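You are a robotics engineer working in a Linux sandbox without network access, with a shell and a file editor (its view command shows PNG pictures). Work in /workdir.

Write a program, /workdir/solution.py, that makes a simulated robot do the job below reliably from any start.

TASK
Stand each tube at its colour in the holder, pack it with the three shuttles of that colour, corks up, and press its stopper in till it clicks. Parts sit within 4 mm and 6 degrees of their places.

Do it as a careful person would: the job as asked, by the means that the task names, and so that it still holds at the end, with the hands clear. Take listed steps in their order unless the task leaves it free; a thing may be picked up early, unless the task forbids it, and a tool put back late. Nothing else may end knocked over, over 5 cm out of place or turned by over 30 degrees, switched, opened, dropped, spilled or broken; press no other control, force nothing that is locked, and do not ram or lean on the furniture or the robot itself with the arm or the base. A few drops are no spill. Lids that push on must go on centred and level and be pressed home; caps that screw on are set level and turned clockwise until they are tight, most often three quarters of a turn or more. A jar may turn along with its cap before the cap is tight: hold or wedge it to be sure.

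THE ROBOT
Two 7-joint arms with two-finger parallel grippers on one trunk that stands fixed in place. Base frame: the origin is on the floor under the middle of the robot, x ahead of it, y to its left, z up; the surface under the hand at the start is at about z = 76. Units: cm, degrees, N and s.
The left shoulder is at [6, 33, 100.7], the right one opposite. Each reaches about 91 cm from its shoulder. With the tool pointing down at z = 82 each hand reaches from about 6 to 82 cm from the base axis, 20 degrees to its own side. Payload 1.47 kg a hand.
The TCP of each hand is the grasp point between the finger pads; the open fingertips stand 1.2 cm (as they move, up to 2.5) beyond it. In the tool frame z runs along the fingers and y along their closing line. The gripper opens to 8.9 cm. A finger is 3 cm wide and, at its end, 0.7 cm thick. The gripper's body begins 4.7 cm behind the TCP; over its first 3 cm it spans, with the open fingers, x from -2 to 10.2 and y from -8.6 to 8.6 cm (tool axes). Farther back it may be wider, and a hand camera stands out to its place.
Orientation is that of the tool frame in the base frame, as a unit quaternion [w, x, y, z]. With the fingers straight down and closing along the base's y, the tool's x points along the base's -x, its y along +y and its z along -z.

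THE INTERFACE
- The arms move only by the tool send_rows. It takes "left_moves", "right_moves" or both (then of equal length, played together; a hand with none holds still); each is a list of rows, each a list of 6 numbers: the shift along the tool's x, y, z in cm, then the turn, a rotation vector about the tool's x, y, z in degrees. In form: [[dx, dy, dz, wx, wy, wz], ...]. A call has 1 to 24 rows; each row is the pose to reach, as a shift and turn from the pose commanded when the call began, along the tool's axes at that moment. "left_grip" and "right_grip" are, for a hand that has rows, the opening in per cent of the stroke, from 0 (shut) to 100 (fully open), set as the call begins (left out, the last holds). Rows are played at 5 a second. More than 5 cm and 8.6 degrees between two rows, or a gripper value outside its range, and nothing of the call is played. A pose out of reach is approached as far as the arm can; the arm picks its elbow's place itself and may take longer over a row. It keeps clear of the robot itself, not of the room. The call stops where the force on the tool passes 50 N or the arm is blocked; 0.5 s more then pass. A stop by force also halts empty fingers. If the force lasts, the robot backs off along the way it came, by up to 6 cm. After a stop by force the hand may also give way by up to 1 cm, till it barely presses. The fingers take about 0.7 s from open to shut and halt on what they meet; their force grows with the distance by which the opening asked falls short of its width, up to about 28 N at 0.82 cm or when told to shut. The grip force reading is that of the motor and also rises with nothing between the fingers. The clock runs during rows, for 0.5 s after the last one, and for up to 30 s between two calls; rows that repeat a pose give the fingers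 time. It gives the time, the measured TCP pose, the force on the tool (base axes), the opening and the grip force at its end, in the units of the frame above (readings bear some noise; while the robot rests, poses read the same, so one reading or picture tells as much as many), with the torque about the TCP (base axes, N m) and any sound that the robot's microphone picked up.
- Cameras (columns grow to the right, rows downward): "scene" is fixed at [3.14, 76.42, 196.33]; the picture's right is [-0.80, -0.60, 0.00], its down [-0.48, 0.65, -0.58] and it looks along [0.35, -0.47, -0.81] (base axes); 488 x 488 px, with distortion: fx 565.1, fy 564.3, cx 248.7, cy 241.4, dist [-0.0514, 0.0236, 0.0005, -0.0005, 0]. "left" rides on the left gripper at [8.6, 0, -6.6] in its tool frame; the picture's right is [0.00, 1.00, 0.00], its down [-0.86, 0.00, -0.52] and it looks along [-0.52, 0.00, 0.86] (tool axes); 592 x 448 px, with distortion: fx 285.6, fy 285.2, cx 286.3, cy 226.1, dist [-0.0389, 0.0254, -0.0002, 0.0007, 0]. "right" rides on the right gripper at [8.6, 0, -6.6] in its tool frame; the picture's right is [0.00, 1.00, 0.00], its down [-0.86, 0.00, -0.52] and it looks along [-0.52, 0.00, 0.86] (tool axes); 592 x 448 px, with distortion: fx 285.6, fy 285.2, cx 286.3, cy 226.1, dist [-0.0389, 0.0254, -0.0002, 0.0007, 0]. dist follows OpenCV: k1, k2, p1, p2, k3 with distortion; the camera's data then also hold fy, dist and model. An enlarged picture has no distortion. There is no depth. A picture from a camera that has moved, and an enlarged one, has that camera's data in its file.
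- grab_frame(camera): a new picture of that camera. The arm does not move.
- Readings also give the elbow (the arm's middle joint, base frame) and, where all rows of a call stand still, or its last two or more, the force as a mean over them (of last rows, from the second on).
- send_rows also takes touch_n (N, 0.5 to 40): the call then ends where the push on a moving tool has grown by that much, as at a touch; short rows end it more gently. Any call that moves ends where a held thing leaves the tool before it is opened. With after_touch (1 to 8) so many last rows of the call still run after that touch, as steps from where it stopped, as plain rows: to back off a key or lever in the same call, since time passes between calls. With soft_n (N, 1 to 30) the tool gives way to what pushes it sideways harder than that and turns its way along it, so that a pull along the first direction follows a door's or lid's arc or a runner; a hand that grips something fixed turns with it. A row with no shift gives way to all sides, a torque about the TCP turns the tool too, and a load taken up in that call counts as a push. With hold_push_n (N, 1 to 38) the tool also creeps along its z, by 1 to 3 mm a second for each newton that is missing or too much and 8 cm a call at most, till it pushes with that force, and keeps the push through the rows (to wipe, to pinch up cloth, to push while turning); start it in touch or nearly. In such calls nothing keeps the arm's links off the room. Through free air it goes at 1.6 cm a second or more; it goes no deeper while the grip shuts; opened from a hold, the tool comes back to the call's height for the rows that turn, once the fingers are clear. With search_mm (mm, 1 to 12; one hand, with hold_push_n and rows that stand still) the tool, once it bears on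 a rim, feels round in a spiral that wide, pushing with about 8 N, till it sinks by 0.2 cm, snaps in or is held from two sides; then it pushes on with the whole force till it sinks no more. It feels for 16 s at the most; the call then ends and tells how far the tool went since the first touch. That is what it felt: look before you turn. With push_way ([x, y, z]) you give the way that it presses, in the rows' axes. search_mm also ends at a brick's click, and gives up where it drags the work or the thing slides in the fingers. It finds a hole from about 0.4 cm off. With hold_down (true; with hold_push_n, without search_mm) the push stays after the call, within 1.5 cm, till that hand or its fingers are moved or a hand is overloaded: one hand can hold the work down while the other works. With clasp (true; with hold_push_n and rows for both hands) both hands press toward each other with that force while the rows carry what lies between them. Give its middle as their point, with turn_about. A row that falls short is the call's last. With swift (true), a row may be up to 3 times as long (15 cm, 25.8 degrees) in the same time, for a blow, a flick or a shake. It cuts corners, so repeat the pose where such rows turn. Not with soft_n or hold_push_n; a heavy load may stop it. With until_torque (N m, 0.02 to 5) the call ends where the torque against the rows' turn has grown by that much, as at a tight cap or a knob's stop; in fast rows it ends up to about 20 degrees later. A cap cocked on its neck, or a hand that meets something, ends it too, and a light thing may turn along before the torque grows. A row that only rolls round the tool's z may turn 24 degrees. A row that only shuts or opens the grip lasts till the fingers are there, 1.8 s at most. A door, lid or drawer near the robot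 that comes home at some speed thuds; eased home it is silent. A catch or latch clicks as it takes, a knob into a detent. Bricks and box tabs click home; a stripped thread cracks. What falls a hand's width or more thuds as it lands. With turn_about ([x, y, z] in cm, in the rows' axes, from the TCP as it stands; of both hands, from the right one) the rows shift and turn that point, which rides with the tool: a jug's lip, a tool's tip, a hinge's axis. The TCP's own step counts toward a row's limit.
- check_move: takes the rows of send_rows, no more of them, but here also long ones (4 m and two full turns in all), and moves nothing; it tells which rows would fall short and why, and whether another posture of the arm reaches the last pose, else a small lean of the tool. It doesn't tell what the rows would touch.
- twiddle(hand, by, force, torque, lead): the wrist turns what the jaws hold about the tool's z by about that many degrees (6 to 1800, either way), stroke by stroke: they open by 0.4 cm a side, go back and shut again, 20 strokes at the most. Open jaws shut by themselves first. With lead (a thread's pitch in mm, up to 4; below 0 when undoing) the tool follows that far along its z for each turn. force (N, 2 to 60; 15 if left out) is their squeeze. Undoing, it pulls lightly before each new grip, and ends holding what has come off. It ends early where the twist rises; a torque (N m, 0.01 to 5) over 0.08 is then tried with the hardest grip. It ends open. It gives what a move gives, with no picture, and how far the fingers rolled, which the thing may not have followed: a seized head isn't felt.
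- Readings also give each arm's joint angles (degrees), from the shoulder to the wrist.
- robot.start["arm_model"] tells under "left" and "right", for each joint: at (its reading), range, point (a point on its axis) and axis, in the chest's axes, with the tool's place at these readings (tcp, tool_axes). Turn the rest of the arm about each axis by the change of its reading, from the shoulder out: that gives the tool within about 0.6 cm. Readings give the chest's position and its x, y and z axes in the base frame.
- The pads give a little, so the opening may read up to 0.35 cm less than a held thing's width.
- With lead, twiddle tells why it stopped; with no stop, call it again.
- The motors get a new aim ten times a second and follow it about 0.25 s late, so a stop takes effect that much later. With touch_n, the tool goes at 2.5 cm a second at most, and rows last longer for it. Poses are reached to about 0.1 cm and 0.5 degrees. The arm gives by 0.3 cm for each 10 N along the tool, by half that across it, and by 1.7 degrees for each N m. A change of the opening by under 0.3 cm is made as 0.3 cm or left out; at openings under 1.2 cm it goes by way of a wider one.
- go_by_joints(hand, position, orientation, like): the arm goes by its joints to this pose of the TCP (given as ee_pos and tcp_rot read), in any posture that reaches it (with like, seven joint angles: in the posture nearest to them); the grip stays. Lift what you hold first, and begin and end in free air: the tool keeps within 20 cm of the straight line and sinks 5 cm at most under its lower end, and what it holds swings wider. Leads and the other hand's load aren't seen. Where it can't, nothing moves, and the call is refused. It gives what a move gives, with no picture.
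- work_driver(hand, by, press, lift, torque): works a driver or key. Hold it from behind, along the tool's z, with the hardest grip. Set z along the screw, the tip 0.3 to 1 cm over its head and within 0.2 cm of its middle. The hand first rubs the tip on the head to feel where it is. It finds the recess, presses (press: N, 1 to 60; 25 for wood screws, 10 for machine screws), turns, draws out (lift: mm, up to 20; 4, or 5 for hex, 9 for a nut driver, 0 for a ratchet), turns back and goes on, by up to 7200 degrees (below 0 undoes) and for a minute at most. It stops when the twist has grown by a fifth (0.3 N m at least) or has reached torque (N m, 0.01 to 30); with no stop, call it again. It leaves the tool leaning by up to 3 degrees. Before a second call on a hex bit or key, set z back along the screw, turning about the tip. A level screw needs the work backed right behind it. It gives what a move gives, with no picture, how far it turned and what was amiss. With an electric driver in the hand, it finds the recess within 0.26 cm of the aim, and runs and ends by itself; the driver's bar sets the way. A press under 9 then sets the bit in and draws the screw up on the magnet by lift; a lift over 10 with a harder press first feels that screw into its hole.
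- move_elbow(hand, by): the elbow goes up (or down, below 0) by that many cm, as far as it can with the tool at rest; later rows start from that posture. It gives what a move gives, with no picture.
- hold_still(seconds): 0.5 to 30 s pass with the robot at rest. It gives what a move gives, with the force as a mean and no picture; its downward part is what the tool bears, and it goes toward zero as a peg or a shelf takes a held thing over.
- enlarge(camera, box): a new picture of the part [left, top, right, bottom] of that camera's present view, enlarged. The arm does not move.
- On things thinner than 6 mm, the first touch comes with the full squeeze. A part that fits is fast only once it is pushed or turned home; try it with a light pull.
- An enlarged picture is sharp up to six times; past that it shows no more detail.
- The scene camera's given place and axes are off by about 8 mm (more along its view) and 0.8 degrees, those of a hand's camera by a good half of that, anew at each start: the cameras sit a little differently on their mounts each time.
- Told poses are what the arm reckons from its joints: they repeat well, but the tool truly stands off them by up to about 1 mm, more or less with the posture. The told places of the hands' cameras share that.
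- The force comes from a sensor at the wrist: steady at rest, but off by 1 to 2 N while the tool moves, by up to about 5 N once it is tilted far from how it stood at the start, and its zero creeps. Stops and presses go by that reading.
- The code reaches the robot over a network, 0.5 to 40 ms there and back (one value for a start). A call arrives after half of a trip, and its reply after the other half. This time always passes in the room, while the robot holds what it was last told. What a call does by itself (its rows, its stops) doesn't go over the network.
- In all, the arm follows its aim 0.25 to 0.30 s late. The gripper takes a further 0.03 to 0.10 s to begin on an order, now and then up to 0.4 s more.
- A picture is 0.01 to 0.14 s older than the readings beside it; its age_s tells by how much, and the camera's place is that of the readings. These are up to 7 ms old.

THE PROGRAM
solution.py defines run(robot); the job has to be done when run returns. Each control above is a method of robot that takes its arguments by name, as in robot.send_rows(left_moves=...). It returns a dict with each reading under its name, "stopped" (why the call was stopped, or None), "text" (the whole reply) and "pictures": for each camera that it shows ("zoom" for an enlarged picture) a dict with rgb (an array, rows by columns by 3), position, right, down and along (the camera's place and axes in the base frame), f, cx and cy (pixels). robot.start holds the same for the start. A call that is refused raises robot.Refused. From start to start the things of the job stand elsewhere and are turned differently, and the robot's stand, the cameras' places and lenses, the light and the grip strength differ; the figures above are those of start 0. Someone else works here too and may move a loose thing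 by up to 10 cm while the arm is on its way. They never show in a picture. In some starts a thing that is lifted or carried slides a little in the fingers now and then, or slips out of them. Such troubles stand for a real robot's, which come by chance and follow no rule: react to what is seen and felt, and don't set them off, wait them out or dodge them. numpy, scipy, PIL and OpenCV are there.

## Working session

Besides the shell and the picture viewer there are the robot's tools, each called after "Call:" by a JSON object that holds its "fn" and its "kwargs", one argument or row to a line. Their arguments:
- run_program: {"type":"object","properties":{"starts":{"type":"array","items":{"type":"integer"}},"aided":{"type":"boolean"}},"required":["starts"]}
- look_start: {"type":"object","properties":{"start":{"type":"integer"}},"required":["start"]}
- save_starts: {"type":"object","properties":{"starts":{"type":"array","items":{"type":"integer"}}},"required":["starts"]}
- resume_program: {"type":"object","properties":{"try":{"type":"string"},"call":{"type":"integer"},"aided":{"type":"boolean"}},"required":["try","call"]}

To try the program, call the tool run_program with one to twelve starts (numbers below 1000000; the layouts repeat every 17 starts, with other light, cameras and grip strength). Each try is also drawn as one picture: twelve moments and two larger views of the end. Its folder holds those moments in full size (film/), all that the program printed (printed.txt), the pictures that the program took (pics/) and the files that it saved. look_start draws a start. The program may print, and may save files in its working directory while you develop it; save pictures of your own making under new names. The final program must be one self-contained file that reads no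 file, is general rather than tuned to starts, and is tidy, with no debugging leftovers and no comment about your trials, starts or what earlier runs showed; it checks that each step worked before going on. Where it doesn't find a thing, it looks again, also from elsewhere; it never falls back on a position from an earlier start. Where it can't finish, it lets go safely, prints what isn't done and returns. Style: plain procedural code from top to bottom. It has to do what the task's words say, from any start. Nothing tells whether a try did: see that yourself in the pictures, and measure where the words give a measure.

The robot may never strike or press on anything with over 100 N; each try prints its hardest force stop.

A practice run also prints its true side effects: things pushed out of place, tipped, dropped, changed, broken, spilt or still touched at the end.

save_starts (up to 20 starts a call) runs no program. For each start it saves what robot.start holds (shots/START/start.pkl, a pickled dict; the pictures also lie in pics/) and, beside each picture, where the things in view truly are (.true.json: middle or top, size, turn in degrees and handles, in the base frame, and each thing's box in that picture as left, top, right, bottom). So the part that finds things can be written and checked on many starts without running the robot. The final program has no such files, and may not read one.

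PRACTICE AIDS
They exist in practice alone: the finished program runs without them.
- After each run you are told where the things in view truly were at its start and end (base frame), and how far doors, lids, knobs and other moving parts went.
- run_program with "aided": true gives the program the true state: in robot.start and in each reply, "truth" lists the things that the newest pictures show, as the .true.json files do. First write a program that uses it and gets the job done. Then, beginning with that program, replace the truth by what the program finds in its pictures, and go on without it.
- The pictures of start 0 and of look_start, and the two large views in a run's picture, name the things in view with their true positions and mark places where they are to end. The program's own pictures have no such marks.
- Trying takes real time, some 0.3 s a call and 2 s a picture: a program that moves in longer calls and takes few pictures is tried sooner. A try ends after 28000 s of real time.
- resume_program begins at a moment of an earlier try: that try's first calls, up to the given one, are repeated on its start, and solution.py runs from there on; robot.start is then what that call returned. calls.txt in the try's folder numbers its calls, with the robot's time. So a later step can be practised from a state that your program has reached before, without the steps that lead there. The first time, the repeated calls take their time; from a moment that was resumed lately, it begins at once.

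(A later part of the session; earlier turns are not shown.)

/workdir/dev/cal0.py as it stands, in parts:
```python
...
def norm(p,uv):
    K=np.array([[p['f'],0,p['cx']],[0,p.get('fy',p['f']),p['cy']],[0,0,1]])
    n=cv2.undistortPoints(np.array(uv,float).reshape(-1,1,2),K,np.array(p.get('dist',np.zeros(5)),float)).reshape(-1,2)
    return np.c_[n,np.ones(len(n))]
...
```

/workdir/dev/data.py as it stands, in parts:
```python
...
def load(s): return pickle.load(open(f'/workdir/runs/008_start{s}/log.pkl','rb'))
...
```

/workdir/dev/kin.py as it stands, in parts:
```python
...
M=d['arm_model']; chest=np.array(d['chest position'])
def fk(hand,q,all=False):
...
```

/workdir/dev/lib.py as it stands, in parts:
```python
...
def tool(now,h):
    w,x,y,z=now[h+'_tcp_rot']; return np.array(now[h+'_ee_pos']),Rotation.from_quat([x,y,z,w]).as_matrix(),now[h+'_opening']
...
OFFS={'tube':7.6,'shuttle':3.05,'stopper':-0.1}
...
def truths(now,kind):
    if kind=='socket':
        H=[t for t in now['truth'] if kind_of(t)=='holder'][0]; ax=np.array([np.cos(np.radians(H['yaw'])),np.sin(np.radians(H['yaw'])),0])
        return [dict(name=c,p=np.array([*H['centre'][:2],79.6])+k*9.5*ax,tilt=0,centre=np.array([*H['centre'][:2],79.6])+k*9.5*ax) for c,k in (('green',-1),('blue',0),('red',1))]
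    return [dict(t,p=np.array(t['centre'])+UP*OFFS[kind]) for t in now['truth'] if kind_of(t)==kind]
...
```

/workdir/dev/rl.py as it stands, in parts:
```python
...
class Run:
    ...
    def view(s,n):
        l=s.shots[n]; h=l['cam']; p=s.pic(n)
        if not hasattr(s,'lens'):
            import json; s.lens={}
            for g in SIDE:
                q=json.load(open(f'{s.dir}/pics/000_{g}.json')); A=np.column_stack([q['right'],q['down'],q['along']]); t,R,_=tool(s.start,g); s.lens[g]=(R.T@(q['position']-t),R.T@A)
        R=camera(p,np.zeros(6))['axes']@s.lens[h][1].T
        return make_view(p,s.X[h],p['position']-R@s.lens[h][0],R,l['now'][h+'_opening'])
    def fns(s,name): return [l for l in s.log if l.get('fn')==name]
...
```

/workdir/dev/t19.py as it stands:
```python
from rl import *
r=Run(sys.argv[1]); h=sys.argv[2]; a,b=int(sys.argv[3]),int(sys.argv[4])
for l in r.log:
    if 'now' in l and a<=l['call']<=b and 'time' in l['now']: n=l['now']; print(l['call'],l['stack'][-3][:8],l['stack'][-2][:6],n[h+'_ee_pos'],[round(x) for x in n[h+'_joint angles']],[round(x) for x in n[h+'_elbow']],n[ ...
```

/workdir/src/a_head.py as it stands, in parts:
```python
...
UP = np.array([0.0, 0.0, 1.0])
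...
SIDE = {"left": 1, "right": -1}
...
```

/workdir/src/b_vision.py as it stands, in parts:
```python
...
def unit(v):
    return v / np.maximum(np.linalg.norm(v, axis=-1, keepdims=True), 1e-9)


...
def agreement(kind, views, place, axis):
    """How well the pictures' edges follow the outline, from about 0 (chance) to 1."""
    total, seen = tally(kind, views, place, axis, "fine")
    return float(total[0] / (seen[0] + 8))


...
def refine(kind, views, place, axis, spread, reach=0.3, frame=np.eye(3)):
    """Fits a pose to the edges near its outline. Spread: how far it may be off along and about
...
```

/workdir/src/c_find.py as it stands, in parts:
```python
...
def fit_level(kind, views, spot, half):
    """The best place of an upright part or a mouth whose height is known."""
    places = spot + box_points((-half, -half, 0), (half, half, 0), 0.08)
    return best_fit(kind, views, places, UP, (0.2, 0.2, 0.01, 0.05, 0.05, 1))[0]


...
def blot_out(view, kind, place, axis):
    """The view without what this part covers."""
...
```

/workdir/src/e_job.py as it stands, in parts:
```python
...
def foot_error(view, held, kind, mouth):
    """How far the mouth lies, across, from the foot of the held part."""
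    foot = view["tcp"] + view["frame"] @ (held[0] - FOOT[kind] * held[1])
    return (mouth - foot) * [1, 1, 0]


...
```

```bash
cd /workdir/dev; python3 t19.py 013_start105 right 4 135 | cut -c1-170 | awk 'NR%1==0' | grep -v "look\|take_pic" | sed -n 1,200p | awk '{print}' | tail -n 62
```

```text
34 pick_up squeez [41.95, -39.96, 109.99] [-6, -38, -5, 134, 1, 64, -11] [-8, -32, 127] 1.36 [0.2, 0.3, 0.2] 
35 pick_up shift [41.96, -39.96, 109.99] [-6, -38, -5, 134, 1, 64, -11] [-8, -32, 127] 1.36 [0.2, 0.3, 0.2] 
36 line_up travel [41.94, -39.99, 109.99] [-6, -38, -5, 134, 1, 64, -11] [-8, -32, 127] 1.36 [0.4, 0.5, 0.1] 
38 line_up travel [41.96, -39.96, 109.99] [-6, -38, -5, 134, 1, 64, -11] [-8, -32, 127] 1.36 [0.4, 0.7, 0.1] 
40 lower_in line_u [41.95, -39.96, 109.99] [-6, -38, -5, 134, 1, 64, -11] [-8, -32, 127] 1.36 [0.3, 0.2, 0.0] 
42 line_up shift [41.96, -39.96, 109.99] [-6, -38, -5, 134, 1, 64, -11] [-8, -32, 127] 1.36 [0.3, 0.1, 0.0] 
43 lower_in shift [41.95, -39.96, 109.99] [-6, -38, -5, 134, 1, 64, -11] [-8, -32, 127] 1.36 [0.2, 0.2, 0.0] stopped in row 9 (left ha
44 let_go squeez [41.95, -39.96, 109.99] [-6, -38, -5, 134, 1, 64, -11] [-8, -32, 127] 1.36 [0.2, 0.2, 0.0] 
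47 pick_up travel [41.95, -39.96, 110.0] [-6, -38, -5, 134, 1, 64, -11] [-8, -32, 127] 1.36 [0.2, 0.2, 0.3] 
49 stand_tu pick_u [41.95, -39.96, 109.99] [-6, -38, -5, 134, 1, 64, -11] [-8, -32, 127] 1.36 [0.4, 0.2, 0.1] 
51 stand_tu pick_u [41.95, -39.96, 109.99] [-6, -38, -5, 134, 1, 64, -11] [-8, -32, 127] 1.36 [0.4, 0.1, 0.3] 
52 stand_tu pick_u [41.95, -39.97, 109.99] [-6, -38, -5, 134, 1, 64, -11] [-8, -32, 127] 1.36 [0.4, 0.0, 0.3] 
54 pick_up squeez [41.95, -39.96, 109.99] [-6, -38, -5, 134, 1, 64, -11] [-8, -32, 127] 1.36 [0.5, 0.1, 0.4] 
55 pick_up shift [41.96, -39.96, 109.99] [-6, -38, -5, 134, 1, 64, -11] [-8, -32, 127] 1.36 [0.5, 0.1, 0.3] 
56 line_up travel [41.94, -39.97, 109.99] [-6, -38, -5, 134, 1, 64, -11] [-8, -32, 127] 1.36 [0.4, 0.1, 0.3] 
58 line_up travel [41.95, -39.97, 109.99] [-6, -38, -5, 134, 1, 64, -11] [-8, -32, 127] 1.36 [0.4, 0.2, 0.4] 
60 lower_in line_u [41.95, -39.97, 109.99] [-6, -38, -5, 134, 1, 64, -11] [-8, -32, 127] 1.36 [0.1, 0.5, 0.1] 
62 line_up shift [41.95, -39.97, 109.99] [-6, -38, -5, 134, 1, 64, -11] [-8, -32, 127] 1.36 [0.2, 0.5, 0.1] 
63 lower_in shift [41.95, -39.96, 109.99] [-6, -38, -5, 134, 1, 64, -11] [-8, -32, 127] 1.36 [0.2, 0.4, 0.0] stopped in row 9 (left ha
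64 let_go squeez [41.95, -39.96, 109.99] [-6, -38, -5, 134, 1, 64, -11] [-8, -32, 127] 1.36 [0.2, 0.5, 0.0] 
67 pick_up travel [41.96, -39.95, 110.0] [-6, -38, -5, 134, 1, 64, -11] [-8, -32, 127] 1.36 [-0.1, 0.5, 0.3] 
69 stand_tu pick_u [41.95, -39.97, 109.99] [-6, -38, -5, 134, 1, 64, -11] [-8, -32, 127] 1.36 [-0.1, 0.7, 0.2] 
71 stand_tu pick_u [41.95, -39.96, 109.99] [-6, -38, -5, 134, 1, 64, -11] [-8, -32, 127] 1.36 [0.1, 0.8, 0.2] 
72 stand_tu pick_u [41.95, -39.96, 109.99] [-6, -38, -5, 134, 1, 64, -11] [-8, -32, 127] 1.36 [0.0, 0.8, 0.2] 
74 pick_up squeez [41.95, -39.96, 109.99] [-6, -38, -5, 134, 1, 64, -11] [-8, -32, 127] 1.36 [0.1, 0.7, 0.2] 
75 pick_up shift [41.96, -39.96, 109.99] [-6, -38, -5, 134, 1, 64, -11] [-8, -32, 127] 1.36 [0.1, 0.7, 0.2] 
76 line_up travel [41.94, -39.98, 109.99] [-6, -38, -5, 134, 1, 64, -11] [-8, -32, 127] 1.36 [0.1, 0.5, 0.1] 
78 line_up travel [41.95, -39.97, 109.99] [-6, -38, -5, 134, 1, 64, -11] [-8, -32, 127] 1.36 [0.3, 0.5, 0.1] 
80 lower_in line_u [41.95, -39.96, 109.99] [-6, -38, -5, 134, 1, 64, -11] [-8, -32, 127] 1.36 [0.0, 0.5, 0.1] 
82 line_up shift [41.95, -39.97, 109.99] [-6, -38, -5, 134, 1, 64, -11] [-8, -32, 127] 1.36 [0.0, 0.5, 0.1] 
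83 lower_in shift [41.95, -39.96, 109.99] [-6, -38, -5, 134, 1, 64, -11] [-8, -32, 127] 1.36 [0.0, 0.6, 0.1] stopped in row 9 (left ha
84 let_go squeez [41.95, -39.96, 109.99] [-6, -38, -5, 134, 1, 64, -11] [-8, -32, 127] 1.36 [0.0, 0.5, 0.1] 
87 park travel [41.95, -39.96, 109.99] [-6, -38, -5, 134, 1, 64, -11] [-8, -32, 127] 1.36 [0.1, 0.5, 0.1] 
88 pick_up travel [49.09, -31.31, 99.51] [-9, -31, 14, 162, 5, 4, 11] [-4, -30, 128] 4.48 [0.0, 0.5, 0.2] 
90 pack_shu pick_u [54.1, -40.74, 91.73] [47, -9, -56, 156, 6, -16, -8] [8, -37, 130] 4.48 [0.1, 0.8, -0.1] 
92 pack_shu pick_u [53.2, -40.96, 89.62] [62, -6, -74, 158, -3, -20, -1] [10, -37, 130] 4.48 [0.0, 0.5, 0.0] 
93 pack_shu pick_u [54.01, -40.87, 85.66] [113, -15, -120, 156, 13, -29, -18] [14, -41, 128] 4.48 [0.1, 0.6, -0.3] 
95 pick_up squeez [54.01, -40.86, 85.67] [113, -15, -120, 156, 13, -29, -18] [14, -41, 128] 2.52 [0.2, 0.7, -0.1] 
96 pick_up shift [54.0, -40.81, 88.63] [94, -6, -105, 157, -3, -22, -1] [11, -37, 130] 2.52 [0.0, 0.4, -0.6] 
97 line_up travel [53.48, -4.54, 105.24] [78, 41, -87, 88, -115, -68, 130] [15, -15, 123] 2.48 [-0.2, 0.3, 0.0] 
99 line_up travel [49.11, -0.43, 105.28] [91, 41, -93, 92, -117, -66, 136] [11, -14, 123] 2.48 [0.0, 0.4, -0.2] 
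101 lower_in line_u [55.2, 4.29, 102.44] [72, 52, -82, 70, -110, -69, 144] [18, -12, 118] 2.48 [-0.2, 0.4, 0.0] 
103 line_up shift [55.4, 4.33, 102.49] [72, 52, -81, 69, -110, -69, 144] [18, -12, 118] 2.48 [-0.3, 0.4, 0.0] 
104 lower_in shift [55.37, 4.29, 95.07] [76, 53, -77, 83, -106, -59, 135] [17, -11, 117] 2.48 [-0.2, 0.4, -0.3] 
105 let_go squeez [55.37, 4.3, 95.07] [76, 53, -77, 83, -106, -59, 135] [17, -11, 117] 3.4 [-0.2, 0.4, -0.2] 
110 pick_up travel [51.02, -16.8, 99.48] [102, 40, -109, 122, -114, -47, 132] [7, -15, 124] 4.48 [-0.1, 0.4, -0.1] 
112 pack_shu pick_u [59.33, -23.48, 92.1] [66, 32, -78, 119, -102, -37, 110] [17, -20, 125] 4.48 [-0.1, 0.4, -0.5] 
114 pack_shu pick_u [59.22, -23.47, 90.05] [64, 31, -74, 122, -97, -34, 104] [18, -21, 125] 4.48 [0.1, 0.7, -0.3] 
115 pack_shu pick_u [59.24, -23.45, 86.12] [59, 32, -68, 128, -82, -32, 88] [19, -21, 125] 4.48 [-0.2, 0.4, -0.4] 
117 pick_up squeez [59.24, -23.45, 86.13] [59, 32, -68, 128, -82, -32, 88] [19, -21, 125] 2.52 [-0.2, 0.4, -0.4] 
118 pick_up shift [59.34, -23.54, 89.12] [62, 29, -71, 123, -95, -32, 101] [18, -21, 125] 2.52 [0.0, 0.6, -0.5] 
119 line_up travel [67.96, -5.98, 105.16] [35, 60, -74, 30, -104, -74, 158] [30, -22, 114] 2.52 [-0.2, 0.4, -0.2] 
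121 line_up travel [64.28, -1.06, 105.17] [52, 55, -76, 48, -110, -69, 156] [25, -17, 116] 2.52 [-0.4, 0.7, 0.1] 
123 lower_in line_u [65.38, -0.52, 105.2] [40, 60, -76, 27, -107, -73, 166] [29, -20, 114] 2.52 [-0.1, 0.5, -0.1] 
125 line_up shift [65.38, -0.56, 105.16] [42, 60, -78, 29, -105, -74, 165] [29, -20, 114] 2.52 [-0.1, 0.6, -0.2] 
126 lower_in shift [65.35, -0.48, 101.7] [53, 58, -76, 51, -108, -65, 154] [25, -16, 115] 2.52 [0.1, 0.6, 1.0] stopped in row 9 (right h
127 lower_in shift [65.4, -0.6, 103.66] [49, 58, -76, 43, -108, -69, 158] [27, -17, 115] 2.52 [-0.2, 0.3, -0.2] 
128 line_up travel [65.35, -0.6, 105.27] [39, 61, -78, 24, -104, -75, 167] [30, -21, 114] 2.48 [-0.1, 0.3, -0.2] 
130 line_up travel [61.68, 4.27, 105.28] [55, 59, -83, 40, -106, -72, 165] [25, -15, 115] 2.48 [-0.3, 0.6, -0.2] 
132 lower_in line_u [62.12, 4.47, 105.26] [48, 62, -83, 28, -104, -74, 172] [27, -17, 114] 2.48 [0.0, 0.5, 0.1] 
134 line_up shift [62.22, 4.38, 105.25] [48, 61, -83, 28, -104, -74, 171] [27, -17, 114] 2.48 [0.0, 0.3, -0.3] 
135 lower_in shift [62.13, 4.5, 101.69] [60, 58, -78, 52, -110, -65, 160] [23, -13, 115] 2.48 [-0.3, 0.3, 0.5] stopped in row 9 (right h
```

```bash
cd /workdir/dev; python3 - <<'E'
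from kin import *
for h in ['left','right']:
    print(h); 
    for k,v in M[h].items(): print(' ',k,v)
    P,A,pts=fk(h,[0,0,0,0,0,0,0],True); print(P.round(1),A.round(2)); print(np.array(pts).round(1))
E
```

```text
left
  at [72.32, -31.62, -54.37, 121.98, -25.72, 78.95, -152.24]
  range [[-175.0, 175.0], [-116.0, 118.0], [-175.0, 175.0], [-3.0, 181.0], [-175.0, 175.0], [-95.0, 178.0], [-175.0, 175.0]]
  point [[6.0, 33.0, 0.0], [6.0, 33.0, 0.0], [1.33, 47.64, 24.95], [6.19, 46.45, 26.55], [38.7, 33.19, 26.83], [38.7, 33.19, 26.83], [45.43, 29.65, 17.13]]
  axis [[0.0, 0.0, -1.0], [0.9528, 0.3037, 0.0], [0.1592, -0.4995, -0.8515], [0.3449, 0.8363, -0.4261], [-0.869, 0.4561, 0.1919], [0.4647, 0.8855, -0.0002], [0.0003, 0.0001, 1.0]]
  slides [False, False, False, False, False, False, False]
  tcp [45.43, 29.65, 2.15]
  tool_axes [[-1.0, -0.0012, 0.0003], [-0.0012, 1.0, -0.0001], [-0.0003, -0.0001, -1.0]]
[ -4.1  33.  188.9] [[-1. -0. -0.]
 [ 0. -1.  0.]
 [-0.  0.  1.]]
[[  6.   33.  100.7]
 [  6.   33.  100.7]
 [  6.   33.  130. ]
 [ 11.2  33.  130. ]
 [  3.5  33.  164.3]
 [  3.5  33.  164.3]
 [ -4.1  33.  173.9]]
right
  at [82.89, -22.46, -50.99, 122.6, -18.11, 72.79, -140.4]
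  range [[-175.0, 175.0], [-116.0, 118.0], [-175.0, 175.0], [-3.0, 181.0], [-175.0, 175.0], [-95.0, 178.0], [-175.0, 175.0]]
  point [[6.0, -33.0, 0.0], [6.0, -33.0, 0.0], [4.61, -44.11, 27.08], [9.04, -41.58, 28.34], [37.45, -21.17, 25.26], [37.45, -21.17, 25.26], [43.31, -16.32, 15.57]]
  axis [[0.0, 0.0, 1.0], [-0.9923, 0.1238, 0.0], [-0.0473, -0.3791, 0.9242], [-0.5357, 0.7905, 0.2968], [0.7357, 0.6095, -0.2953], [-0.638, 0.77, -0.0001], [0.0005, 0.0003, -1.0]]
  slides [False, False, False, False, False, False, False]
  tcp [43.32, -16.32, 0.59]
  tool_axes [[-1.0, -0.0008, -0.0005], [-0.0008, 1.0, 0.0003], [0.0005, 0.0003, -1.0]]
[ -4.1 -33.  188.9] [[-1.  0.  0.]
 [-0. -1.  0.]
 [ 0.  0.  1.]]
[[  6.  -33.  100.7]
 [  6.  -33.  100.7]
 [  6.  -33.  130. ]
 [ 11.3 -33.  130. ]
 [  3.5 -33.  164.3]
 [  3.5 -33.  164.3]
 [ -4.1 -33.  174. ]]
```

```bash
cd /workdir/dev; cat > iksim.py <<'E'
from kin import *
def fkj(hand,q):
    m=M[hand]; R=np.eye(3); t=np.zeros(3); pts=[]; axs=[]
    for i in range(7):
        a=np.array(m['axis'][i]); a=a/np.linalg.norm(a); p=np.array(m['point'][i])
        pts.append(R@p+t+chest); axs.append(R@a)
        th=np.radians(q[i]-m['at'][i]); K=np.array([[0,-a[2],a[1]],[a[2],0,-a[0]],[-a[1],a[0],0]]); Ri=np.eye(3)+np.sin(th)*K+(1-np.cos(th))*K@K
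        t=t+R@(p-Ri@p); R=R@Ri
    P=R@np.array(m['tcp'])+t+chest; A=R@np.array(m['tool_axes']).T
    axs=np.array(axs); pts=np.array(pts)
    return P,A,np.r_[np.cross(axs,P-pts).T/100,axs.T],pts[3]
def step(hand,q,p,R,gain=0,ref=None,lam=1e-4):
    r=np.array(M[hand]['range']); q=q.copy()
    for it in range(30):
        P,A,J,E=fkj(hand,q); e=np.r_[(p-P)/100,Rot.from_matrix(R@A.T).as_rotvec()]
        if np.linalg.norm(e)<2e-4 and it: break
        Ji=J.T@np.linalg.inv(J@J.T+lam*np.eye(6)); dq=Ji@e
        if gain and it==0: dq+=(np.eye(7)-Ji@J)@np.radians(ref-q)*gain
        dq*=min(1,0.15/max(abs(dq).max(),1e-9)); q=np.clip(q+np.degrees(dq),r[:,0],r[:,1])
    return q,np.linalg.norm(p-P),E
if __name__=='__main__':
    from rl import *
    for name in ['013_start100','013_start102']:
        r=Run(name); prev=r.start; k=0
        for l in r.log:
            if 'now' not in l or 'time' not in l['now']: continue
            for h in SIDE:
                if h+'_moves' in l['kw'] and len(l['kw'][h+'_moves'])>9 and not l['now']['stopped'] and l['call']>26 and k<14:
                    q0=np.array(prev[h+'_joint angles']); P,A,_,_=fkj(h,q0); q=q0
                    for row in l['kw'][h+'_moves']: q,e,E=step(h,q,P+A@row[:3],A@Rot.from_rotvec(row[3:],degrees=True).as_matrix())
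                    print(l['call'],h[0],q0.round(),np.round(l['now'][h+'_joint angles']),(q-l['now'][h+'_joint angles']).round()); k+=1
            prev=l['now']
E
python3 iksim.py
```

```text
36 l [ 12.  12. -14. 118.  44.  24. -62.] [ 24.  11.  -9.  96.   9.  39. -11.] [ 2.  0. -2.  0. -0. -0.  0.]
40 l [29.  8. -8. 99.  2. 38. -2.] [28. 31. -8. 92. 10. 22. -7.] [-2. -0.  2.  0. -2. -0.  2.]
56 l [ 22.  20. -15. 102.   9.  38.  -6.] [32.  3. -3. 98.  3. 59. -8.] [ 3.  0. -3. -0. -0.  0. -0.]
60 l [ 35.  -0.   0. 102.   0.  58.  -0.] [ 38.  21.  -3. 100.   2.  39.  -2.] [-3. -0.  4.  0. -1. -0.  1.]
67 l [ 38.   6.  -2. 110.   1.  43.  -1.] [ 17.   5. -17. 116.  -3.  34.  11.] [ 3.  0. -3.  0.  0. -0. -0.]
76 l [  9.  21. -19. 105.  13.  30.  -9.] [24.  6. -2. 97.  4. 52. -9.] [ 3. -0. -3.  0.  0.  0. -0.]
80 l [ 28.   3.   0. 100.   0.  51.  -0.] [30. 24. -2. 96.  2. 33. -1.] [-2.  0.  2. -0. -1. -0.  1.]
87 l [ 29.  12.  -1. 106.   1.  35.  -1.] [ 17. -42. -22. 136. -15.  64.   2.] [ 1. -0. -1.  0. -1. -0.  0.]
97 r [ -6.   7.  -1. 141. -10.  -6.   9.] [  0.  23.  29.  93. -14.  30.   3.] [-4.  1.  5. -0. -3.  0.  2.]
104 r [ 14.  38.  23.  72. -23.  35.  12.] [ 15.  42.  20.  79. -25.  26.  15.] [-0. -0.  0.  0. -0. -0.  0.]
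110 r [ 14.  37.  22.  77. -22.  31.  12.] [ 19. -26.  10. 152. -27.  19.  32.] [-0.  0.  0. -0. -1.  1.  1.]
118 r [   3.    9.    7.  133. -108.    2.   98.] [ 15. -41. -20. 134. -13.  65.   1.] [-1.  1.  1. -0.  1.  0. -1.]
157 r [ 31.   1.  -2. 120.   1.  27.  -1.] [ 31.   7.  -2. 126.   3.  15.  -2.] [ 0. -0. -0. -0.  0.  0. -0.]
172 r [ 19.   6. -12. 140.   9.   2.  -7.] [ 29.   5.  -6. 111.   7.  32. -11.] [ 5. -0. -5.  0.  1. -0. -1.]
36 l [-18.   2.  11. 125. -16.  36.  38.] [  5. -38.   4. 134.   8.  65. -16.] [ 0. -0. -0.  0.  0. -0. -0.]
40 l [  8. -43.  11. 136.  10.  66.  -9.] [  8. -20.  16. 147.  11.  34.  -8.] [-1. -0.  1. -0.  0.  0. -0.]
60 l [  1.  -5.  18. 106.   2.  58.  -2.] [  4.  16.  18. 107.  -8.  38.   6.] [-1.  0.  1. -0.  0.  0. -0.]
76 l [-18.   6.  -4. 120.   1.  33.  -1.] [ -3. -21.  13. 121.  10.  60. -15.] [ 0. -0. -1. -0. -0.  0.  0.]
80 l [ -0. -24.  18. 124.  10.  60.  -8.] [ -1.  -2.  23. 129.   1.  33.  -0.] [-1.  0.  1. -0.  0. -0. -0.]
87 l [  1. -18.  20. 134.   9.  42.  -6.] [-10. -38.  -2. 135.   3.  64. -13.] [ 0. -0.  0.  0.  0. -0.  0.]
97 r [ 51. -37. -64. 162.  18.  15. -86.] [ 39.  -7.   5. 123.   9.  31. -14.] [-0. -0. -0.  0. -0.  0.  0.]
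104 r [ 40.   8.  12. 112.  -2.  28.   1.] [ 40.  13.  11. 118.  -5.  16.   3.] [ 0. -0. -0. -0. -0.  0.  0.]
119 r [ 30.  -1.  -5. 148.  -0.   0.   0.] [ 35.  12.  -4. 101.   7.  34. -11.] [-3. -0.  3.  0. -1. -0.  1.]
126 r [40. 27. -2. 84.  1. 36. -1.] [41. 31. -4. 91.  3. 26. -2.] [-1. -0.  2.  0. -2.  0.  1.]
132 r [41. 24. -4. 92.  2. 31. -1.] [ 44. -35. -15. 155. -32.  30.  36.] [ 2.  0. -1. -1. -2.  1.  2.]
141 r [ 44.  -7. -33. 152. -30.   1.  23.] [ 71.   2. -34. 114.   9.  32. -13.] [ 1.  0. -1. -0.  0.  0. -0.]
148 r [ 71.  18. -30. 101.  16.  32. -11.] [ 68.  22. -25. 106.  22.  21. -15.] [ 1.  0. -1. -0.  1.  0. -1.]
163 r [ 63.   9. -45. 137.  38.   5. -30.] [100. -11. -53. 123. -11.  31.   1.] [ 2. -1. -2. -0. -0.  0. -0.]
```

```bash
cd /workdir/dev; cat > t22.py <<'E'
from rl import *
for s in sys.argv[1:]:
    r=Run(s); calls={l['call']:l for l in r.log if 'now' in l}
    for l in r.fns('line_up'):
        c=calls[l['call']]
        if 'pack_shuttle' not in c['stack']: continue
        h='left' if 'left_moves' in c['kw'] else 'right'; now=c['now']; tcp,F,_=tool(now,h)
        fh=[f for f in r.fns('fit_held') if f['call']<=l['call']]; held=fh[-2]['res'][0]; h2=fh[-1]['res'][0]; n=fh[-1]['n']
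        sh=min(truths(now,'shuttle'),key=lambda t:np.linalg.norm(t['centre']-tcp)); tb=min(truths(now,'tube'),key=lambda t:np.linalg.norm((t['centre']-tcp)[:2]))
        a=unit(F[:,0]*[1,1,0]); B=np.array([a,np.cross(UP,a)])*10
        nxt=calls[l['call']+1]; nudged=not nxt['kw'].get('touch_n'); nxt=nxt if not nudged else calls[l['call']+2]; ok=nxt['now'][h+'_ee_pos'][2]<tcp[2]-3
        v=r.view(n); mouth=l['res']
        vb=blot_out(v,'shuttle',v['tcp']+v['frame']@h2[0],v['frame']@h2[1])
        m2=fit_level('rim',[vb],mouth,0.24)
        e1=foot_error(v,held,'shuttle',mouth); e2=foot_error(v,h2,'shuttle',m2)
        # foot after shift by pose readings
        foot=tcp+F@(held[0]-7.4*held[1])
        f=lambda x:np.round(B@x,1)
        print(s[-3:],n,'ok' if ok else 'XX','N' if nudged else '','true',f(np.array(sh['centre'])-tb['centre']),'hover-est',f(e1-e2),'dmouth',f(m2-mouth),'e1',f(e1),'resid',f(foot-mouth),'m-true',f(mouth-tb['centre']),'%.2f'%agreement('rim',[vb],m2,UP))
E
python3 t22.py 013_start102 013_start104 013_start108 013_start111
```

```text
102 37 ok  true [1.6 1.3] hover-est [0.2 0.1] dmouth [-0.1 -0.1] e1 [ 2.7 -1.6] resid [ 1.1 -0.4] m-true [-0.1  0.4] 0.68
102 45 ok  true [0.6 0.8] hover-est [0.3 0. ] dmouth [-0.2  0.1] e1 [ 3.1 -1.8] resid [ 1.6 -0.4] m-true [-1.3  0. ] 0.61
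102 53 ok  true [0. 0.] hover-est [ 0.4 -0.1] dmouth [-0.3  0.1] e1 [ 2.4 -1.6] resid [ 0.9 -1.4] m-true [-0.9 -0.1] 0.69
102 61 XX  true [0.8 0.6] hover-est [ 0.6 -0.2] dmouth [-0.4  0.2] e1 [ 2.1 -2. ] resid [ 0.2 -0.5] m-true [-0.   0.3] 0.68
102 64 XX  true [0.8 0.6] hover-est [0.3 0.4] dmouth [-0.3 -0.3] e1 [0.8 0.6] resid [ 0.5 -0.5] m-true [0.  0.5] 0.66
102 67 ok N true [ 1.4 -0.2] hover-est [-0.1 -0.1] dmouth [-0.1  0.2] e1 [ 0.5 -0.4] resid [ 1.  -0.9] m-true [-0.1  0.2] 0.67
102 75 ok  true [-0.8  0.6] hover-est [ 0.1 -0.1] dmouth [0.  0.2] e1 [ 0.1 -0.6] resid [ 0.9 -0.3] m-true [-1.3  0.1] 0.63
102 83 XX  true [-0.7  0.7] hover-est [-0.1  0.4] dmouth [-0.  -0.1] e1 [ 0.4 -0.4] resid [ 0.6 -0.1] m-true [-1.1  0.2] 0.69
102 86 ok  true [0. 0.] hover-est [0.3 0.3] dmouth [-0.3  0.2] e1 [ 1.6 -1.4] resid [ 1.3 -1.3] m-true [-0.9  0.1] 0.69
102 94 ok  true [0.8 0.6] hover-est [0.5 0.3] dmouth [-0.3 -0. ] e1 [ 1.9 -1.1] resid [ 1.3 -0.7] m-true [-0.   0.5] 0.70
102 102 XX  true [-0.8  0.6] hover-est [ 0.5 -0.2] dmouth [-0.4  0.2] e1 [ 1.5 -1.5] resid [ 0.8 -0.5] m-true [-1.3  0.3] 0.60
102 105 XX  true [0. 0.] hover-est [0.6 0.1] dmouth [-0.5 -0. ] e1 [ 1.8 -0.5] resid [ 2.  -0.7] m-true [-1.2  0.2] 0.59
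102 108 XX N true [-0.1  1.4] hover-est [0.4 0. ] dmouth [-0.1 -0.4] e1 [1.5 0.7] resid [1.4 0.2] m-true [-1.2  0.2] 0.62
102 111 ok N true [0.6 0.8] hover-est [0.4 0.5] dmouth [-0.2 -0.4] e1 [ 1.6 -0. ] resid [ 1.4 -0.8] m-true [-0.8  0.4] 0.67
102 119 ok  true [-0.7 -0.7] hover-est [ 0.4 -0.2] dmouth [-0.4  0. ] e1 [ 1.4 -0.6] resid [ 0.5 -1.5] m-true [-0.8 -0.1] 0.65
104 37 ok  true [1.4 0.3] hover-est [ 0.4 -0.1] dmouth [-0.3 -0.2] e1 [ 1.9 -0.6] resid [ 1.6 -0.9] m-true [-0.7  0.6] 0.58
104 45 ok  true [0.4 0.9] hover-est [0.3 0.1] dmouth [-0.3 -0.2] e1 [ 2.  -0.5] resid [ 1.5 -0.7] m-true [-1.   0.1] 0.72
104 53 XX  true [-1.7  3.2] hover-est [-1.2  3.2] dmouth [ 1.1 -3.3] e1 [ 1.8 -0.5] resid [ 1.5 -1.3] m-true [-3.2  3.4] 0.66
104 56 ok  true [0. 0.] hover-est [0.2 0.2] dmouth [-0.3 -0.2] e1 [ 2.5 -1. ] resid [ 1.3 -1.4] m-true [-1.6  0.3] 0.65
104 77 ok  true [0.6 0.8] hover-est [0.1 0. ] dmouth [-0.1 -0.2] e1 [ 2.  -0.5] resid [ 1.1 -0.9] m-true [-0.7  0.6] 0.60
104 88 ok  true [1.3 0.6] hover-est [0.2 0.3] dmouth [-0.3 -0.3] e1 [ 3.  -0.8] resid [2.  0.2] m-true [-1.1  0.1] 0.71
104 102 ok  true [0.5 0.9] hover-est [0.4 0.3] dmouth [-0.5 -0.3] e1 [ 2.9 -1.1] resid [ 2.2 -0.6] m-true [-1.6  0.4] 0.68
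104 110 ok  true [1.4 0.3] hover-est [ 0.5 -0.1] dmouth [-0.5 -0. ] e1 [ 2.5 -1.7] resid [ 1.6 -1.4] m-true [-1.2  0.8] 0.58
104 118 ok  true [ 0.9 -0.4] hover-est [0.1 0.4] dmouth [-0.  -0.3] e1 [ 2.5 -1.6] resid [ 1.7 -1.4] m-true [-1.   0.2] 0.69
104 126 ok  true [0. 0.] hover-est [0.1 0.6] dmouth [-0.3 -0.4] e1 [ 2.9 -1.5] resid [ 1.3 -0.4] m-true [-1.7  0.2] 0.59
108 37 XX  true [0. 0.] hover-est [ 0.6 -0.5] dmouth [-0.5  0.3] e1 [ 1.3 -0.6] resid [ 0.7 -1.2] m-true [-1.4 -1. ] 0.57
108 40 ok  true [0.5 0.9] hover-est [ 0.4 -0.2] dmouth [-0.6 -0. ] e1 [ 0.9 -0.8] resid [ 0.6 -0.6] m-true [-1.5 -1. ] 0.55
108 61 ok  true [-0.2  1.4] hover-est [-0.2 -0.1] dmouth [0.2 0.1] e1 [-0.2 -0.3] resid [ 0.6 -0.3] m-true [-1.8 -0.7] 0.61
108 69 ok  true [0. 0.] hover-est [ 0.2 -0.3] dmouth [-0.1  0.2] e1 [ 0.8 -0.3] resid [ 0.7 -0.4] m-true [-1.8 -1.7] 0.63
108 77 ok  true [ 0.9 -0.5] hover-est [ 0.4 -0.5] dmouth [-0.3  0.2] e1 [ 0.7 -0.6] resid [ 1.1 -1. ] m-true [-1.5 -1.3] 0.57
108 85 ok  true [-0.2  1.4] hover-est [0.3 0. ] dmouth [-0.2 -0.3] e1 [ 0.4 -0.5] resid [ 0.2 -0. ] m-true [-1.7 -0.6] 0.64
108 93 ok  true [-0.5 -0.8] hover-est [0.  0.3] dmouth [ 0. -0.] e1 [-0.1 -0.7] resid [ 0.2 -1.2] m-true [-1.8 -1.5] 0.61
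108 101 ok  true [-0.9  0.5] hover-est [ 0.3 -0.3] dmouth [-0.1  0.1] e1 [ 0.5 -0.2] resid [ 0.1 -0.5] m-true [-1.7 -1.1] 0.59
108 119 ok  true [0.6 0.8] hover-est [ 0.2 -0.2] dmouth [-0.1 -0.2] e1 [ 0.8 -0.6] resid [ 0.7 -0.1] m-true [-1.7 -0.6] 0.65
108 140 ok  true [-0.5 -0.8] hover-est [ 0.3 -0.3] dmouth [-0.4  0.1] e1 [ 0.1 -0.9] resid [-0.1 -1.1] m-true [-1.7 -1.6] 0.63
111 49 ok  true [-0.7 -0.8] hover-est [ 0.3 -0.6] dmouth [-0.3  0.2] e1 [ 0.1 -1.7] resid [-0.5 -1.4] m-true [-0.6  0.4] 0.57
111 57 ok  true [0. 0.] hover-est [ 3.1 -1.9] dmouth [-3.3  1.5] e1 [2.8 0.4] resid [1.9 0.5] m-true [-1.  -0.4] 0.36
111 65 ok  true [0. 0.] hover-est [0.1 0.1] dmouth [-0.1 -0.3] e1 [ 0.7 -1.1] resid [ 0.3 -0.5] m-true [-1.1  1.5] 0.48
111 73 ok  true [ 0.8 -0.7] hover-est [ 0.1 -0.3] dmouth [-0.1  0.3] e1 [ 0.8 -1.7] resid [ 0.7 -0.4] m-true [-0.9  0.3] 0.42
111 93 ok  true [1.4 0.2] hover-est [1.  0.6] dmouth [-1.2 -0.7] e1 [1.  6.2] resid [ 0.6 -0.6] m-true [0.1 1.6] 0.49
111 101 XX  true [1.3 1.6] hover-est [0.7 0.1] dmouth [-0.7 -0.3] e1 [1.  5.4] resid [0.4 0.2] m-true [-0.3  1.7] 0.55
111 106 ok  true [0.6 0.8] hover-est [ 0.5 -0. ] dmouth [-0.5 -0.1] e1 [ 0.8 -0.7] resid [0.3 0. ] m-true [-0.   1.4] 0.63
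```

```bash
cd /workdir/dev; cat > t23.py <<'E'
from rl import *
for s in sys.argv[1:]:
    r=Run(s); calls={l['call']:l for l in r.log if 'now' in l}
    for l in r.fns('line_up'):
        c=calls[l['call']]
        if 'pack_shuttle' not in c['stack']: continue
        h='left' if 'left_moves' in c['kw'] else 'right'; tcp,F,_=tool(c['now'],h)
        fh=[f for f in r.fns('fit_held') if f['call']<=l['call']]; held=fh[-2]['res'][0]; n=fh[-1]['n']
        a=unit(F[:,0]*[1,1,0]); B=np.array([a,np.cross(UP,a)])*10
        k=l['call']+1; nudged=not calls[k]['kw'].get('touch_n'); k+=nudged; ok=calls[k]['now'][h+'_ee_pos'][2]<tcp[2]-3
        v=r.view(n); mouth=l['res']; ft=held[0]-7.4*held[1]
        f=lambda t,F:np.round(B@(t+F@ft-mouth),1)
        g=lambda k:f(*tool(calls[k]['now'],h)[:2])
        print(s[-3:],n,'ok' if ok else 'XX','N' if nudged else ' ','arrive',g(l['call']-2),'pic',f(v['tcp'],v['frame']),'shift',g(l['call']),'down',g(k),calls[k]['now'][h+'_contact_force'],calls[k]['now'][h+'_torque'] if not ok else '')
E
python3 t23.py 013_start102 013_start104 013_start108; python3 - <<'E'
import sys; sys.path.insert(0,'/workdir/dev')
from rl import *
r=Run('013_start102'); l=[l for l in r.log if 'now' in l and l['call']==100][0]; print({k:v for k,v in l['now'].items() if k!='truth'})
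l=[l for l in r.log if l.get('pics')][40]; print(l['pics'])
E
```

```text
102 37 ok   arrive [-1.9  0.9] pic [-2.7  1.6] shift [ 1.1 -0.4] down [ 1.1 -1.5] [0.3, -0.4, 0.2] 
102 45 ok   arrive [-2.   1.2] pic [-3.1  1.8] shift [ 1.6 -0.4] down [ 1.4 -0.6] [0.8, -0.8, 0.5] 
102 53 ok   arrive [-1.8  0.8] pic [-2.4  1.6] shift [ 0.9 -1.4] down [ 1.3 -0.8] [0.7, -0.5, 0.5] 
102 61 XX   arrive [-0.9  0.8] pic [-2.1  2. ] shift [ 0.2 -0.5] down [0.6 0.1] [0.6, -0.4, 0.0] [0.08, 0.07, 0.05]
102 64 XX   arrive [ 0.2 -1.3] pic [-0.8 -0.6] shift [ 0.5 -0.5] down [0.4 0.2] [0.5, -0.8, 0.4] [0.1, 0.09, 0.07]
102 67 ok N arrive [ 0.4 -0.4] pic [-0.5  0.4] shift [ 1.  -0.9] down [ 1.7 -1. ] [0.6, -0.7, 0.6] 
102 75 ok   arrive [ 1.  -0.2] pic [-0.1  0.6] shift [ 0.9 -0.3] down [ 1.1 -0.9] [0.9, -0.4, 0.5] 
102 83 XX   arrive [ 0.5 -0.3] pic [-0.4  0.4] shift [ 0.6 -0.1] down [ 1.1 -0.5] [1.0, -0.5, 0.6] [0.06, 0.18, 0.1]
102 86 ok   arrive [-0.6  0.6] pic [-1.6  1.4] shift [ 1.3 -1.3] down [ 1.4 -0.8] [0.8, -0.5, 0.5] 
102 94 ok   arrive [-1.   0.3] pic [-1.9  1.1] shift [ 1.3 -0.7] down [ 1.6 -1. ] [0.6, -0.6, 0.7] 
102 102 XX   arrive [-0.5  0.4] pic [-1.5  1.5] shift [ 0.8 -0.5] down [ 0.6 -0.4] [0.7, -0.7, 1.0] [0.07, 0.17, 0.1]
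102 105 XX   arrive [-0.8 -0.1] pic [-1.8  0.5] shift [ 2.  -0.7] down [1.8 0.5] [0.5, -0.4, 0.8] [0.06, 0.14, 0.07]
102 108 XX N arrive [-0.6 -1. ] pic [-1.5 -0.7] shift [1.4 0.2] down [3.2 0.3] [0.5, -0.4, 1.0] [0.05, 0.14, 0.08]
102 111 ok N arrive [-0.6 -0.4] pic [-1.6  0. ] shift [ 1.4 -0.8] down [ 0.  -0.5] [0.6, -0.4, 1.0] 
102 119 ok   arrive [-0.6 -0.2] pic [-1.4  0.6] shift [ 0.5 -1.5] down [ 0.7 -0.9] [0.7, -0.6, 0.8] 
104 37 ok   arrive [-0.6 -0.5] pic [-1.9  0.6] shift [ 1.6 -0.9] down [ 1.1 -1.6] [-0.4, 1.0, 1.2] 
104 45 ok   arrive [-0.5 -0.5] pic [-2.   0.5] shift [ 1.5 -0.7] down [ 1.4 -0.8] [-1.0, 0.9, 1.2] 
104 53 XX   arrive [-0.2 -0.6] pic [-1.8  0.5] shift [ 1.5 -1.3] down [ 2.1 -1.3] [-1.0, 1.0, 2.7] [-0.04, 0.01, -0.02]
104 56 ok   arrive [-1.2 -0.1] pic [-2.5  1. ] shift [ 1.3 -1.4] down [ 0.9 -1.4] [-0.5, 0.8, 1.2] 
104 77 ok   arrive [-1.  -0.5] pic [-2.   0.5] shift [ 1.1 -0.9] down [ 1.  -0.5] [-0.6, 0.7, 1.0] 
104 88 ok   arrive [-1.3  0.1] pic [-3.   0.8] shift [2.  0.2] down [ 2.3 -0.5] [-0.5, 0.5, 1.1] 
104 102 ok   arrive [-1.4  0.2] pic [-2.9  1.1] shift [ 2.2 -0.6] down [ 1.4 -1.2] [-0.5, 0.5, 0.8] 
104 110 ok   arrive [-1.3  0.6] pic [-2.5  1.7] shift [ 1.6 -1.4] down [ 1.3 -1.4] [-0.8, 0.8, 1.0] 
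104 118 ok   arrive [-1.2  0.4] pic [-2.5  1.6] shift [ 1.7 -1.4] down [ 1.  -1.5] [-0.4, 0.5, 0.9] 
104 126 ok   arrive [-1.3  0.9] pic [-2.9  1.5] shift [ 1.3 -0.4] down [ 1.2 -0.9] [-0.5, 0.9, 1.0] 
108 37 XX   arrive [-0.5 -0.1] pic [-1.3  0.6] shift [ 0.7 -1.2] down [ 0.4 -1.2] [-0.1, 0.2, -0.2] [0.0, -0.02, -0.02]
108 40 ok   arrive [-0.1  0.5] pic [-0.9  0.8] shift [ 0.6 -0.6] down [ 0.9 -1. ] [0.3, -0.1, -0.1] 
108 61 ok   arrive [ 0.3 -0.1] pic [0.2 0.3] shift [ 0.6 -0.3] down [ 0.3 -0.5] [0.5, 0.3, 0.2] 
108 69 ok   arrive [-0.5 -0.3] pic [-0.8  0.3] shift [ 0.7 -0.4] down [ 0.5 -0.3] [0.2, 0.2, 0.0] 
108 77 ok   arrive [-0.2  0.3] pic [-0.7  0.6] shift [ 1.1 -1. ] down [ 0.8 -0.7] [0.4, 0.2, 0.0] 
108 85 ok   arrive [ 0.2 -0. ] pic [-0.4  0.5] shift [ 0.2 -0. ] down [ 0.7 -0.1] [0.1, 0.2, 0.1] 
108 93 ok   arrive [ 0.4 -0.1] pic [0.1 0.7] shift [ 0.2 -1.2] down [ 0.2 -0.5] [-0.1, 0.1, 0.0] 
108 101 ok   arrive [ 0.1 -0.4] pic [-0.5  0.2] shift [ 0.1 -0.5] down [0.3 0.1] [0.1, 0.2, -0.1] 
108 119 ok   arrive [-0.5  0.1] pic [-0.8  0.6] shift [ 0.7 -0.1] down [1.1 0.3] [0.0, 0.5, 0.0] 
108 140 ok   arrive [0.7 0.3] pic [-0.1  0.9] shift [-0.1 -1.1] down [ 0.1 -1.5] [0.1, 0.6, 0.2] 
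{'stopped': None, '1.26 times; it has an f, cx and cy of its own': ''}
{'zoom': {'position': array([ 54.6 , -10.51, 102.27]), 'right': array([ 0.42, -0.91, -0.  ]), 'down': array([-0.91, -0.42, -0.03]), 'along': array([ 0.02,  0.01, -1.  ]), 'f': 683.2, 'cx': 297.0, 'cy': 77.0, 'age_s': 0.038}}
```

```bash
cd /workdir/dev; cat > t24.py <<'E'
from rl import *
rows=[]
for d in sorted(glob.glob('/workdir/runs/013*')):
    s=os.path.basename(d)
    if s.endswith('105'): continue
    r=Run(s); calls={l['call']:l for l in r.log if 'now' in l}
    for l in r.fns('line_up'):
        c=calls[l['call']]
        kind='shuttle' if 'pack_shuttle' in c['stack'] else 'stopper' if 'close_tube' in c['stack'] else 'tube'; target='socket' if kind=='tube' else 'rim'
        h='left' if 'left_moves' in c['kw'] else 'right'; now=c['now']; tcp,F,_=tool(now,h)
        fh=[f for f in r.fns('fit_held') if f['call']<=l['call']]; held=fh[-2]['res'][0]; h2=fh[-1]['res'][0]; n=fh[-1]['n']
        mouth=l['res']; vs=[r.view(k) for k in (n-2,n-1,n)]
        vs=[blot_out(v,kind,v['tcp']+v['frame']@held[0],v['frame']@held[1]) for v in vs]
        m3=fit_level(target,vs,mouth,0.48); m4=refine(target,vs[2:],m3,UP,(0.05,0.05,0.01,0.05,0.05,1),0.08)[0]
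        a=unit(F[:,0]*[1,1,0]); B=np.array([a,np.cross(UP,a)])*10
        e1=foot_error(vs[2],held,kind,mouth); e2=foot_error(vs[2],h2,kind,mouth)
        rows.append((kind,*(B@(m3-mouth)),*(B@(m4-mouth)),*(B@(e1-e2)),agreement(target,vs[:2],mouth,UP),agreement(target,vs[2:],m4,UP)))
        if np.abs(rows[-1][1:7]).max()>0.9: print(s[-3:],n,kind,np.round(rows[-1][1:],2))
for k in OFFS:
    A=np.array([x[1:] for x in rows if x[0]==k]); print(k,len(A),'med',np.median(A,0),'sd',A.std(0),'min',A.min(0)[-2:])
E
time python3 t24.py
```

```text
104 53 shuttle [ 1.32 -3.12  1.19 -3.26 -0.03 -0.08  0.46  0.66]
108 30 tube [-0.21 -0.08 -0.29 -0.07 -0.    1.56  0.76  0.6 ]
tube 33 med [-0.   -0.02 -0.05  0.01 -0.09  0.11  0.79  0.47] sd [0.24 0.17 0.26 0.18 0.22 0.3  0.03 0.26] min [0.67 0.  ]
shuttle 105 med [-0.1  -0.03 -0.23 -0.04  0.01 -0.06  0.74  0.64] sd [0.16 0.31 0.21 0.35 0.11 0.17 0.05 0.09] min [0.46 0.12]
stopper 27 med [-0.   -0.   -0.   -0.   -0.23 -0.01  0.81  0.16] sd [0.02 0.01 0.08 0.04 0.06 0.04 0.04 0.21] min [0.66 0.  ]
real	1m0.575s
user	0m58.014s
sys	0m1.063s
```

```bash
cd /workdir/dev; python3 t19.py 013_start108 right 125 129 | cut -c1-170; python3 t19.py 013_start108 right 337 341 | cut -c1-170; grep -n "^12[6-9] \|^12[6-9][.:]\|^340" ../runs/013_start108/calls.txt | cut -c1-200; ls ../runs/013_start108; cat t20.py; python3 t20.py 013_start108 shuttle 120 150 0;  python3 t20.py 013_start108 shuttle 335 365 0; grep -A1 "STOP" ../runs/013_start108/out.txt | cut -c1-330
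```

```text
126 pick_up squeez [50.23, -25.3, 86.24] [8, -4, 3, 158, 7, -7, -6] [9, -32, 130] 2.51 [0.6, -0.4, 0.2] 
127 pick_up shift [50.21, -25.3, 89.24] [6, -10, 6, 157, 6, 0, -5] [6, -32, 131] 2.51 [0.6, -0.1, -0.5] 
128 line_up travel [45.88, -25.28, 105.38] [7, -38, 3, 149, 6, 36, -7] [-8, -34, 127] 2.15 [0.4, -0.1, -0.3] stopped in row 7 (right h
129 clear_ha squeez [45.89, -25.27, 105.4] [7, -38, 3, 149, 6, 36, -7] [-8, -34, 127] 3.56 [0.5, -0.2, -0.2] 
338 pick_up squeez [67.25, -42.14, 86.17] [-25, 23, 14, 121, -29, 5, 23] [21, -39, 126] 2.48 [0.2, -0.2, -0.4] 
339 pick_up shift [67.22, -42.12, 89.19] [-29, 19, 19, 121, -25, 9, 19] [19, -39, 127] 2.48 [0.2, -0.3, -0.7] 
340 line_up travel [51.92, -10.79, 105.41] [-20, -21, 41, 131, 32, 36, -30] [1, -27, 129] 2.11 [0.3, 0.3, 0.0] stopped in row 19 (right 
341 clear_ha squeez [51.93, -10.77, 105.39] [-20, -21, 41, 131, 32, 36, -30] [1, -27, 129] 3.53 [0.0, 0.4, -0.3] 
126:126 204.7 s send_rows
127:127 205.7 s send_rows
128:128 207.6 s send_rows
129:129 209.2 s send_rows
340:340 555.3 s send_rows
calls.txt
film
film.png
log.pkl
out.txt
pics
printed.txt
solution.py
from rl import *
r=Run(sys.argv[1]); kind=sys.argv[2]; a,b=int(sys.argv[3]),int(sys.argv[4]); last={}
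for l in r.log:
    if 'now' in l and a<=l['call']<=b:
        cur=[(t['name'][:5],t['centre'],t['tilt']) for t in truths(l['now'],kind)] if 'truth' in l['now'] else []
        new=[c for c in cur if not any(c[0]==d[0] and np.allclose(c[1],d[1],atol=0.15) for d in last.values())]
        for c in new: last[len(last)]=c
        if new and l['call']>a+int(sys.argv[5]): print(l['call'],l['n'],new)
127 45 [('green', [50.8, -25.2, 84.2], 1)]
128 45 [('green', [51.4, -26.1, 81.1], 0)]
338 124 [('blue-', [67.9, -42.2, 81.2], 0)]
339 124 [('blue-', [67.8, -42.2, 84.2], 0)]
340 124 [('blue-', [52.4, -16.3, 80.3], 0)]
[128 t208 p45] STOP stopped in row 7 (right hand): the held thing left the tool; the commanded pose is now the measured one
[128 t208 p45] ['heard: thud']
--
[340 t555 p124] STOP stopped in row 19 (right hand): the held thing left the tool; the commanded pose is now the measured one
[340 t555 p124] ['heard: thud']
```

```bash
cd /workdir; cp -r src src_v2; python3 - <<'E'
import json,glob
for f in glob.glob('/workdir/shots/3/pics/*scene*.true.json'):
    d=json.load(open(f)); d=d if isinstance(d,list) else d.get('things',d.get('truth'))
    for t in d: print(t['name'],t['centre'],t.get('size'))
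E
grep -n "world" -A16 runs/013_start107/out.txt | sed -n 18,52p | cut -c1-110 | grep -v "tube\|stopper"
```

```text
tube holder [65.2, 3.8, 77.8] [28.5, 10.0, 3.6]
short green tube [69.2, 21.3, 84.4] [7.0, 7.0, 15.2]
green-band shuttle [60.1, -23.3, 81.1] [6.2, 5.9, 8.7]
green-band shuttle [68.5, -38.5, 81.1] [6.2, 5.9, 8.7]
green-band shuttle [76.0, -30.5, 81.1] [6.2, 5.9, 8.7]
short blue tube [69.0, 40.3, 84.4] [7.0, 7.0, 15.2]
blue-band shuttle [60.4, -31.0, 81.1] [6.2, 5.9, 8.7]
blue-band shuttle [67.9, -23.0, 81.1] [6.2, 5.9, 8.7]
blue-band shuttle [76.3, -38.3, 81.1] [6.2, 5.9, 8.7]
short red tube [69.1, 30.8, 84.4] [7.0, 7.0, 15.2]
red-band shuttle [55.6, -40.6, 80.9] [6.2, 5.9, 8.7]
red-band shuttle [68.2, -30.8, 81.1] [6.2, 5.9, 8.7]
red-band shuttle [75.7, -22.7, 81.1] [6.2, 5.9, 8.7]
white tube stopper [56.0, 41.9, 78.0] [7.0, 7.0, 2.5]
white tube stopper [60.4, 30.7, 78.0] [7.0, 7.0, 2.5]
white tube stopper [58.8, 21.2, 78.0] [7.0, 7.0, 2.5]
--
87:[206 t300 p76] world 35.9s {'blue': array([53.38,  2.9 , 79.6 ]), 'green': array([43.93,  3.94, 79.6 ]), 'r
91-      <shuttle blue [ 58.31 -20.89  84.2 ] lean 0.0 s0.58> 
92-      <shuttle green [ 57.15 -30.01  84.2 ] lean 0.0 s0.47> 
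93-      <shuttle red [ 66.12 -21.14  84.2 ] lean 0.0 s0.41> 
94-      <shuttle blue [ 67.34 -42.65  83.96] lean 12.0 s0.41> 
101-[206 t300 p76] >> pack_shuttle green
103-[206 t300 p76] plan_grip -> [right, [-0.73  0.    1.87] p33.0 r0.0, 3.35]
--
132:[297 t450 p110] world 29.8s {'blue': array([53.38,  2.9 , 79.6 ]), 'green': array([43.93,  3.94, 79.6 ]), 
136-      <shuttle blue [ 67.45 -42.88  83.51] lean 13.1 s0.41> 
137-      <shuttle green [ 65.85 -28.92  84.2 ] lean 0.0 s0.39> 
144-[297 t450 p110] >> pack_shuttle green
146-[297 t450 p110] plan_grip -> [right, [-0.73  0.    1.87] p33.0 r0.0, 3.89]
147-[301 t485 p112] find_standing shuttle -> [<shuttle green [ 65.8  -28.93  84.2 ] lean 0.0 s0.47>]
```

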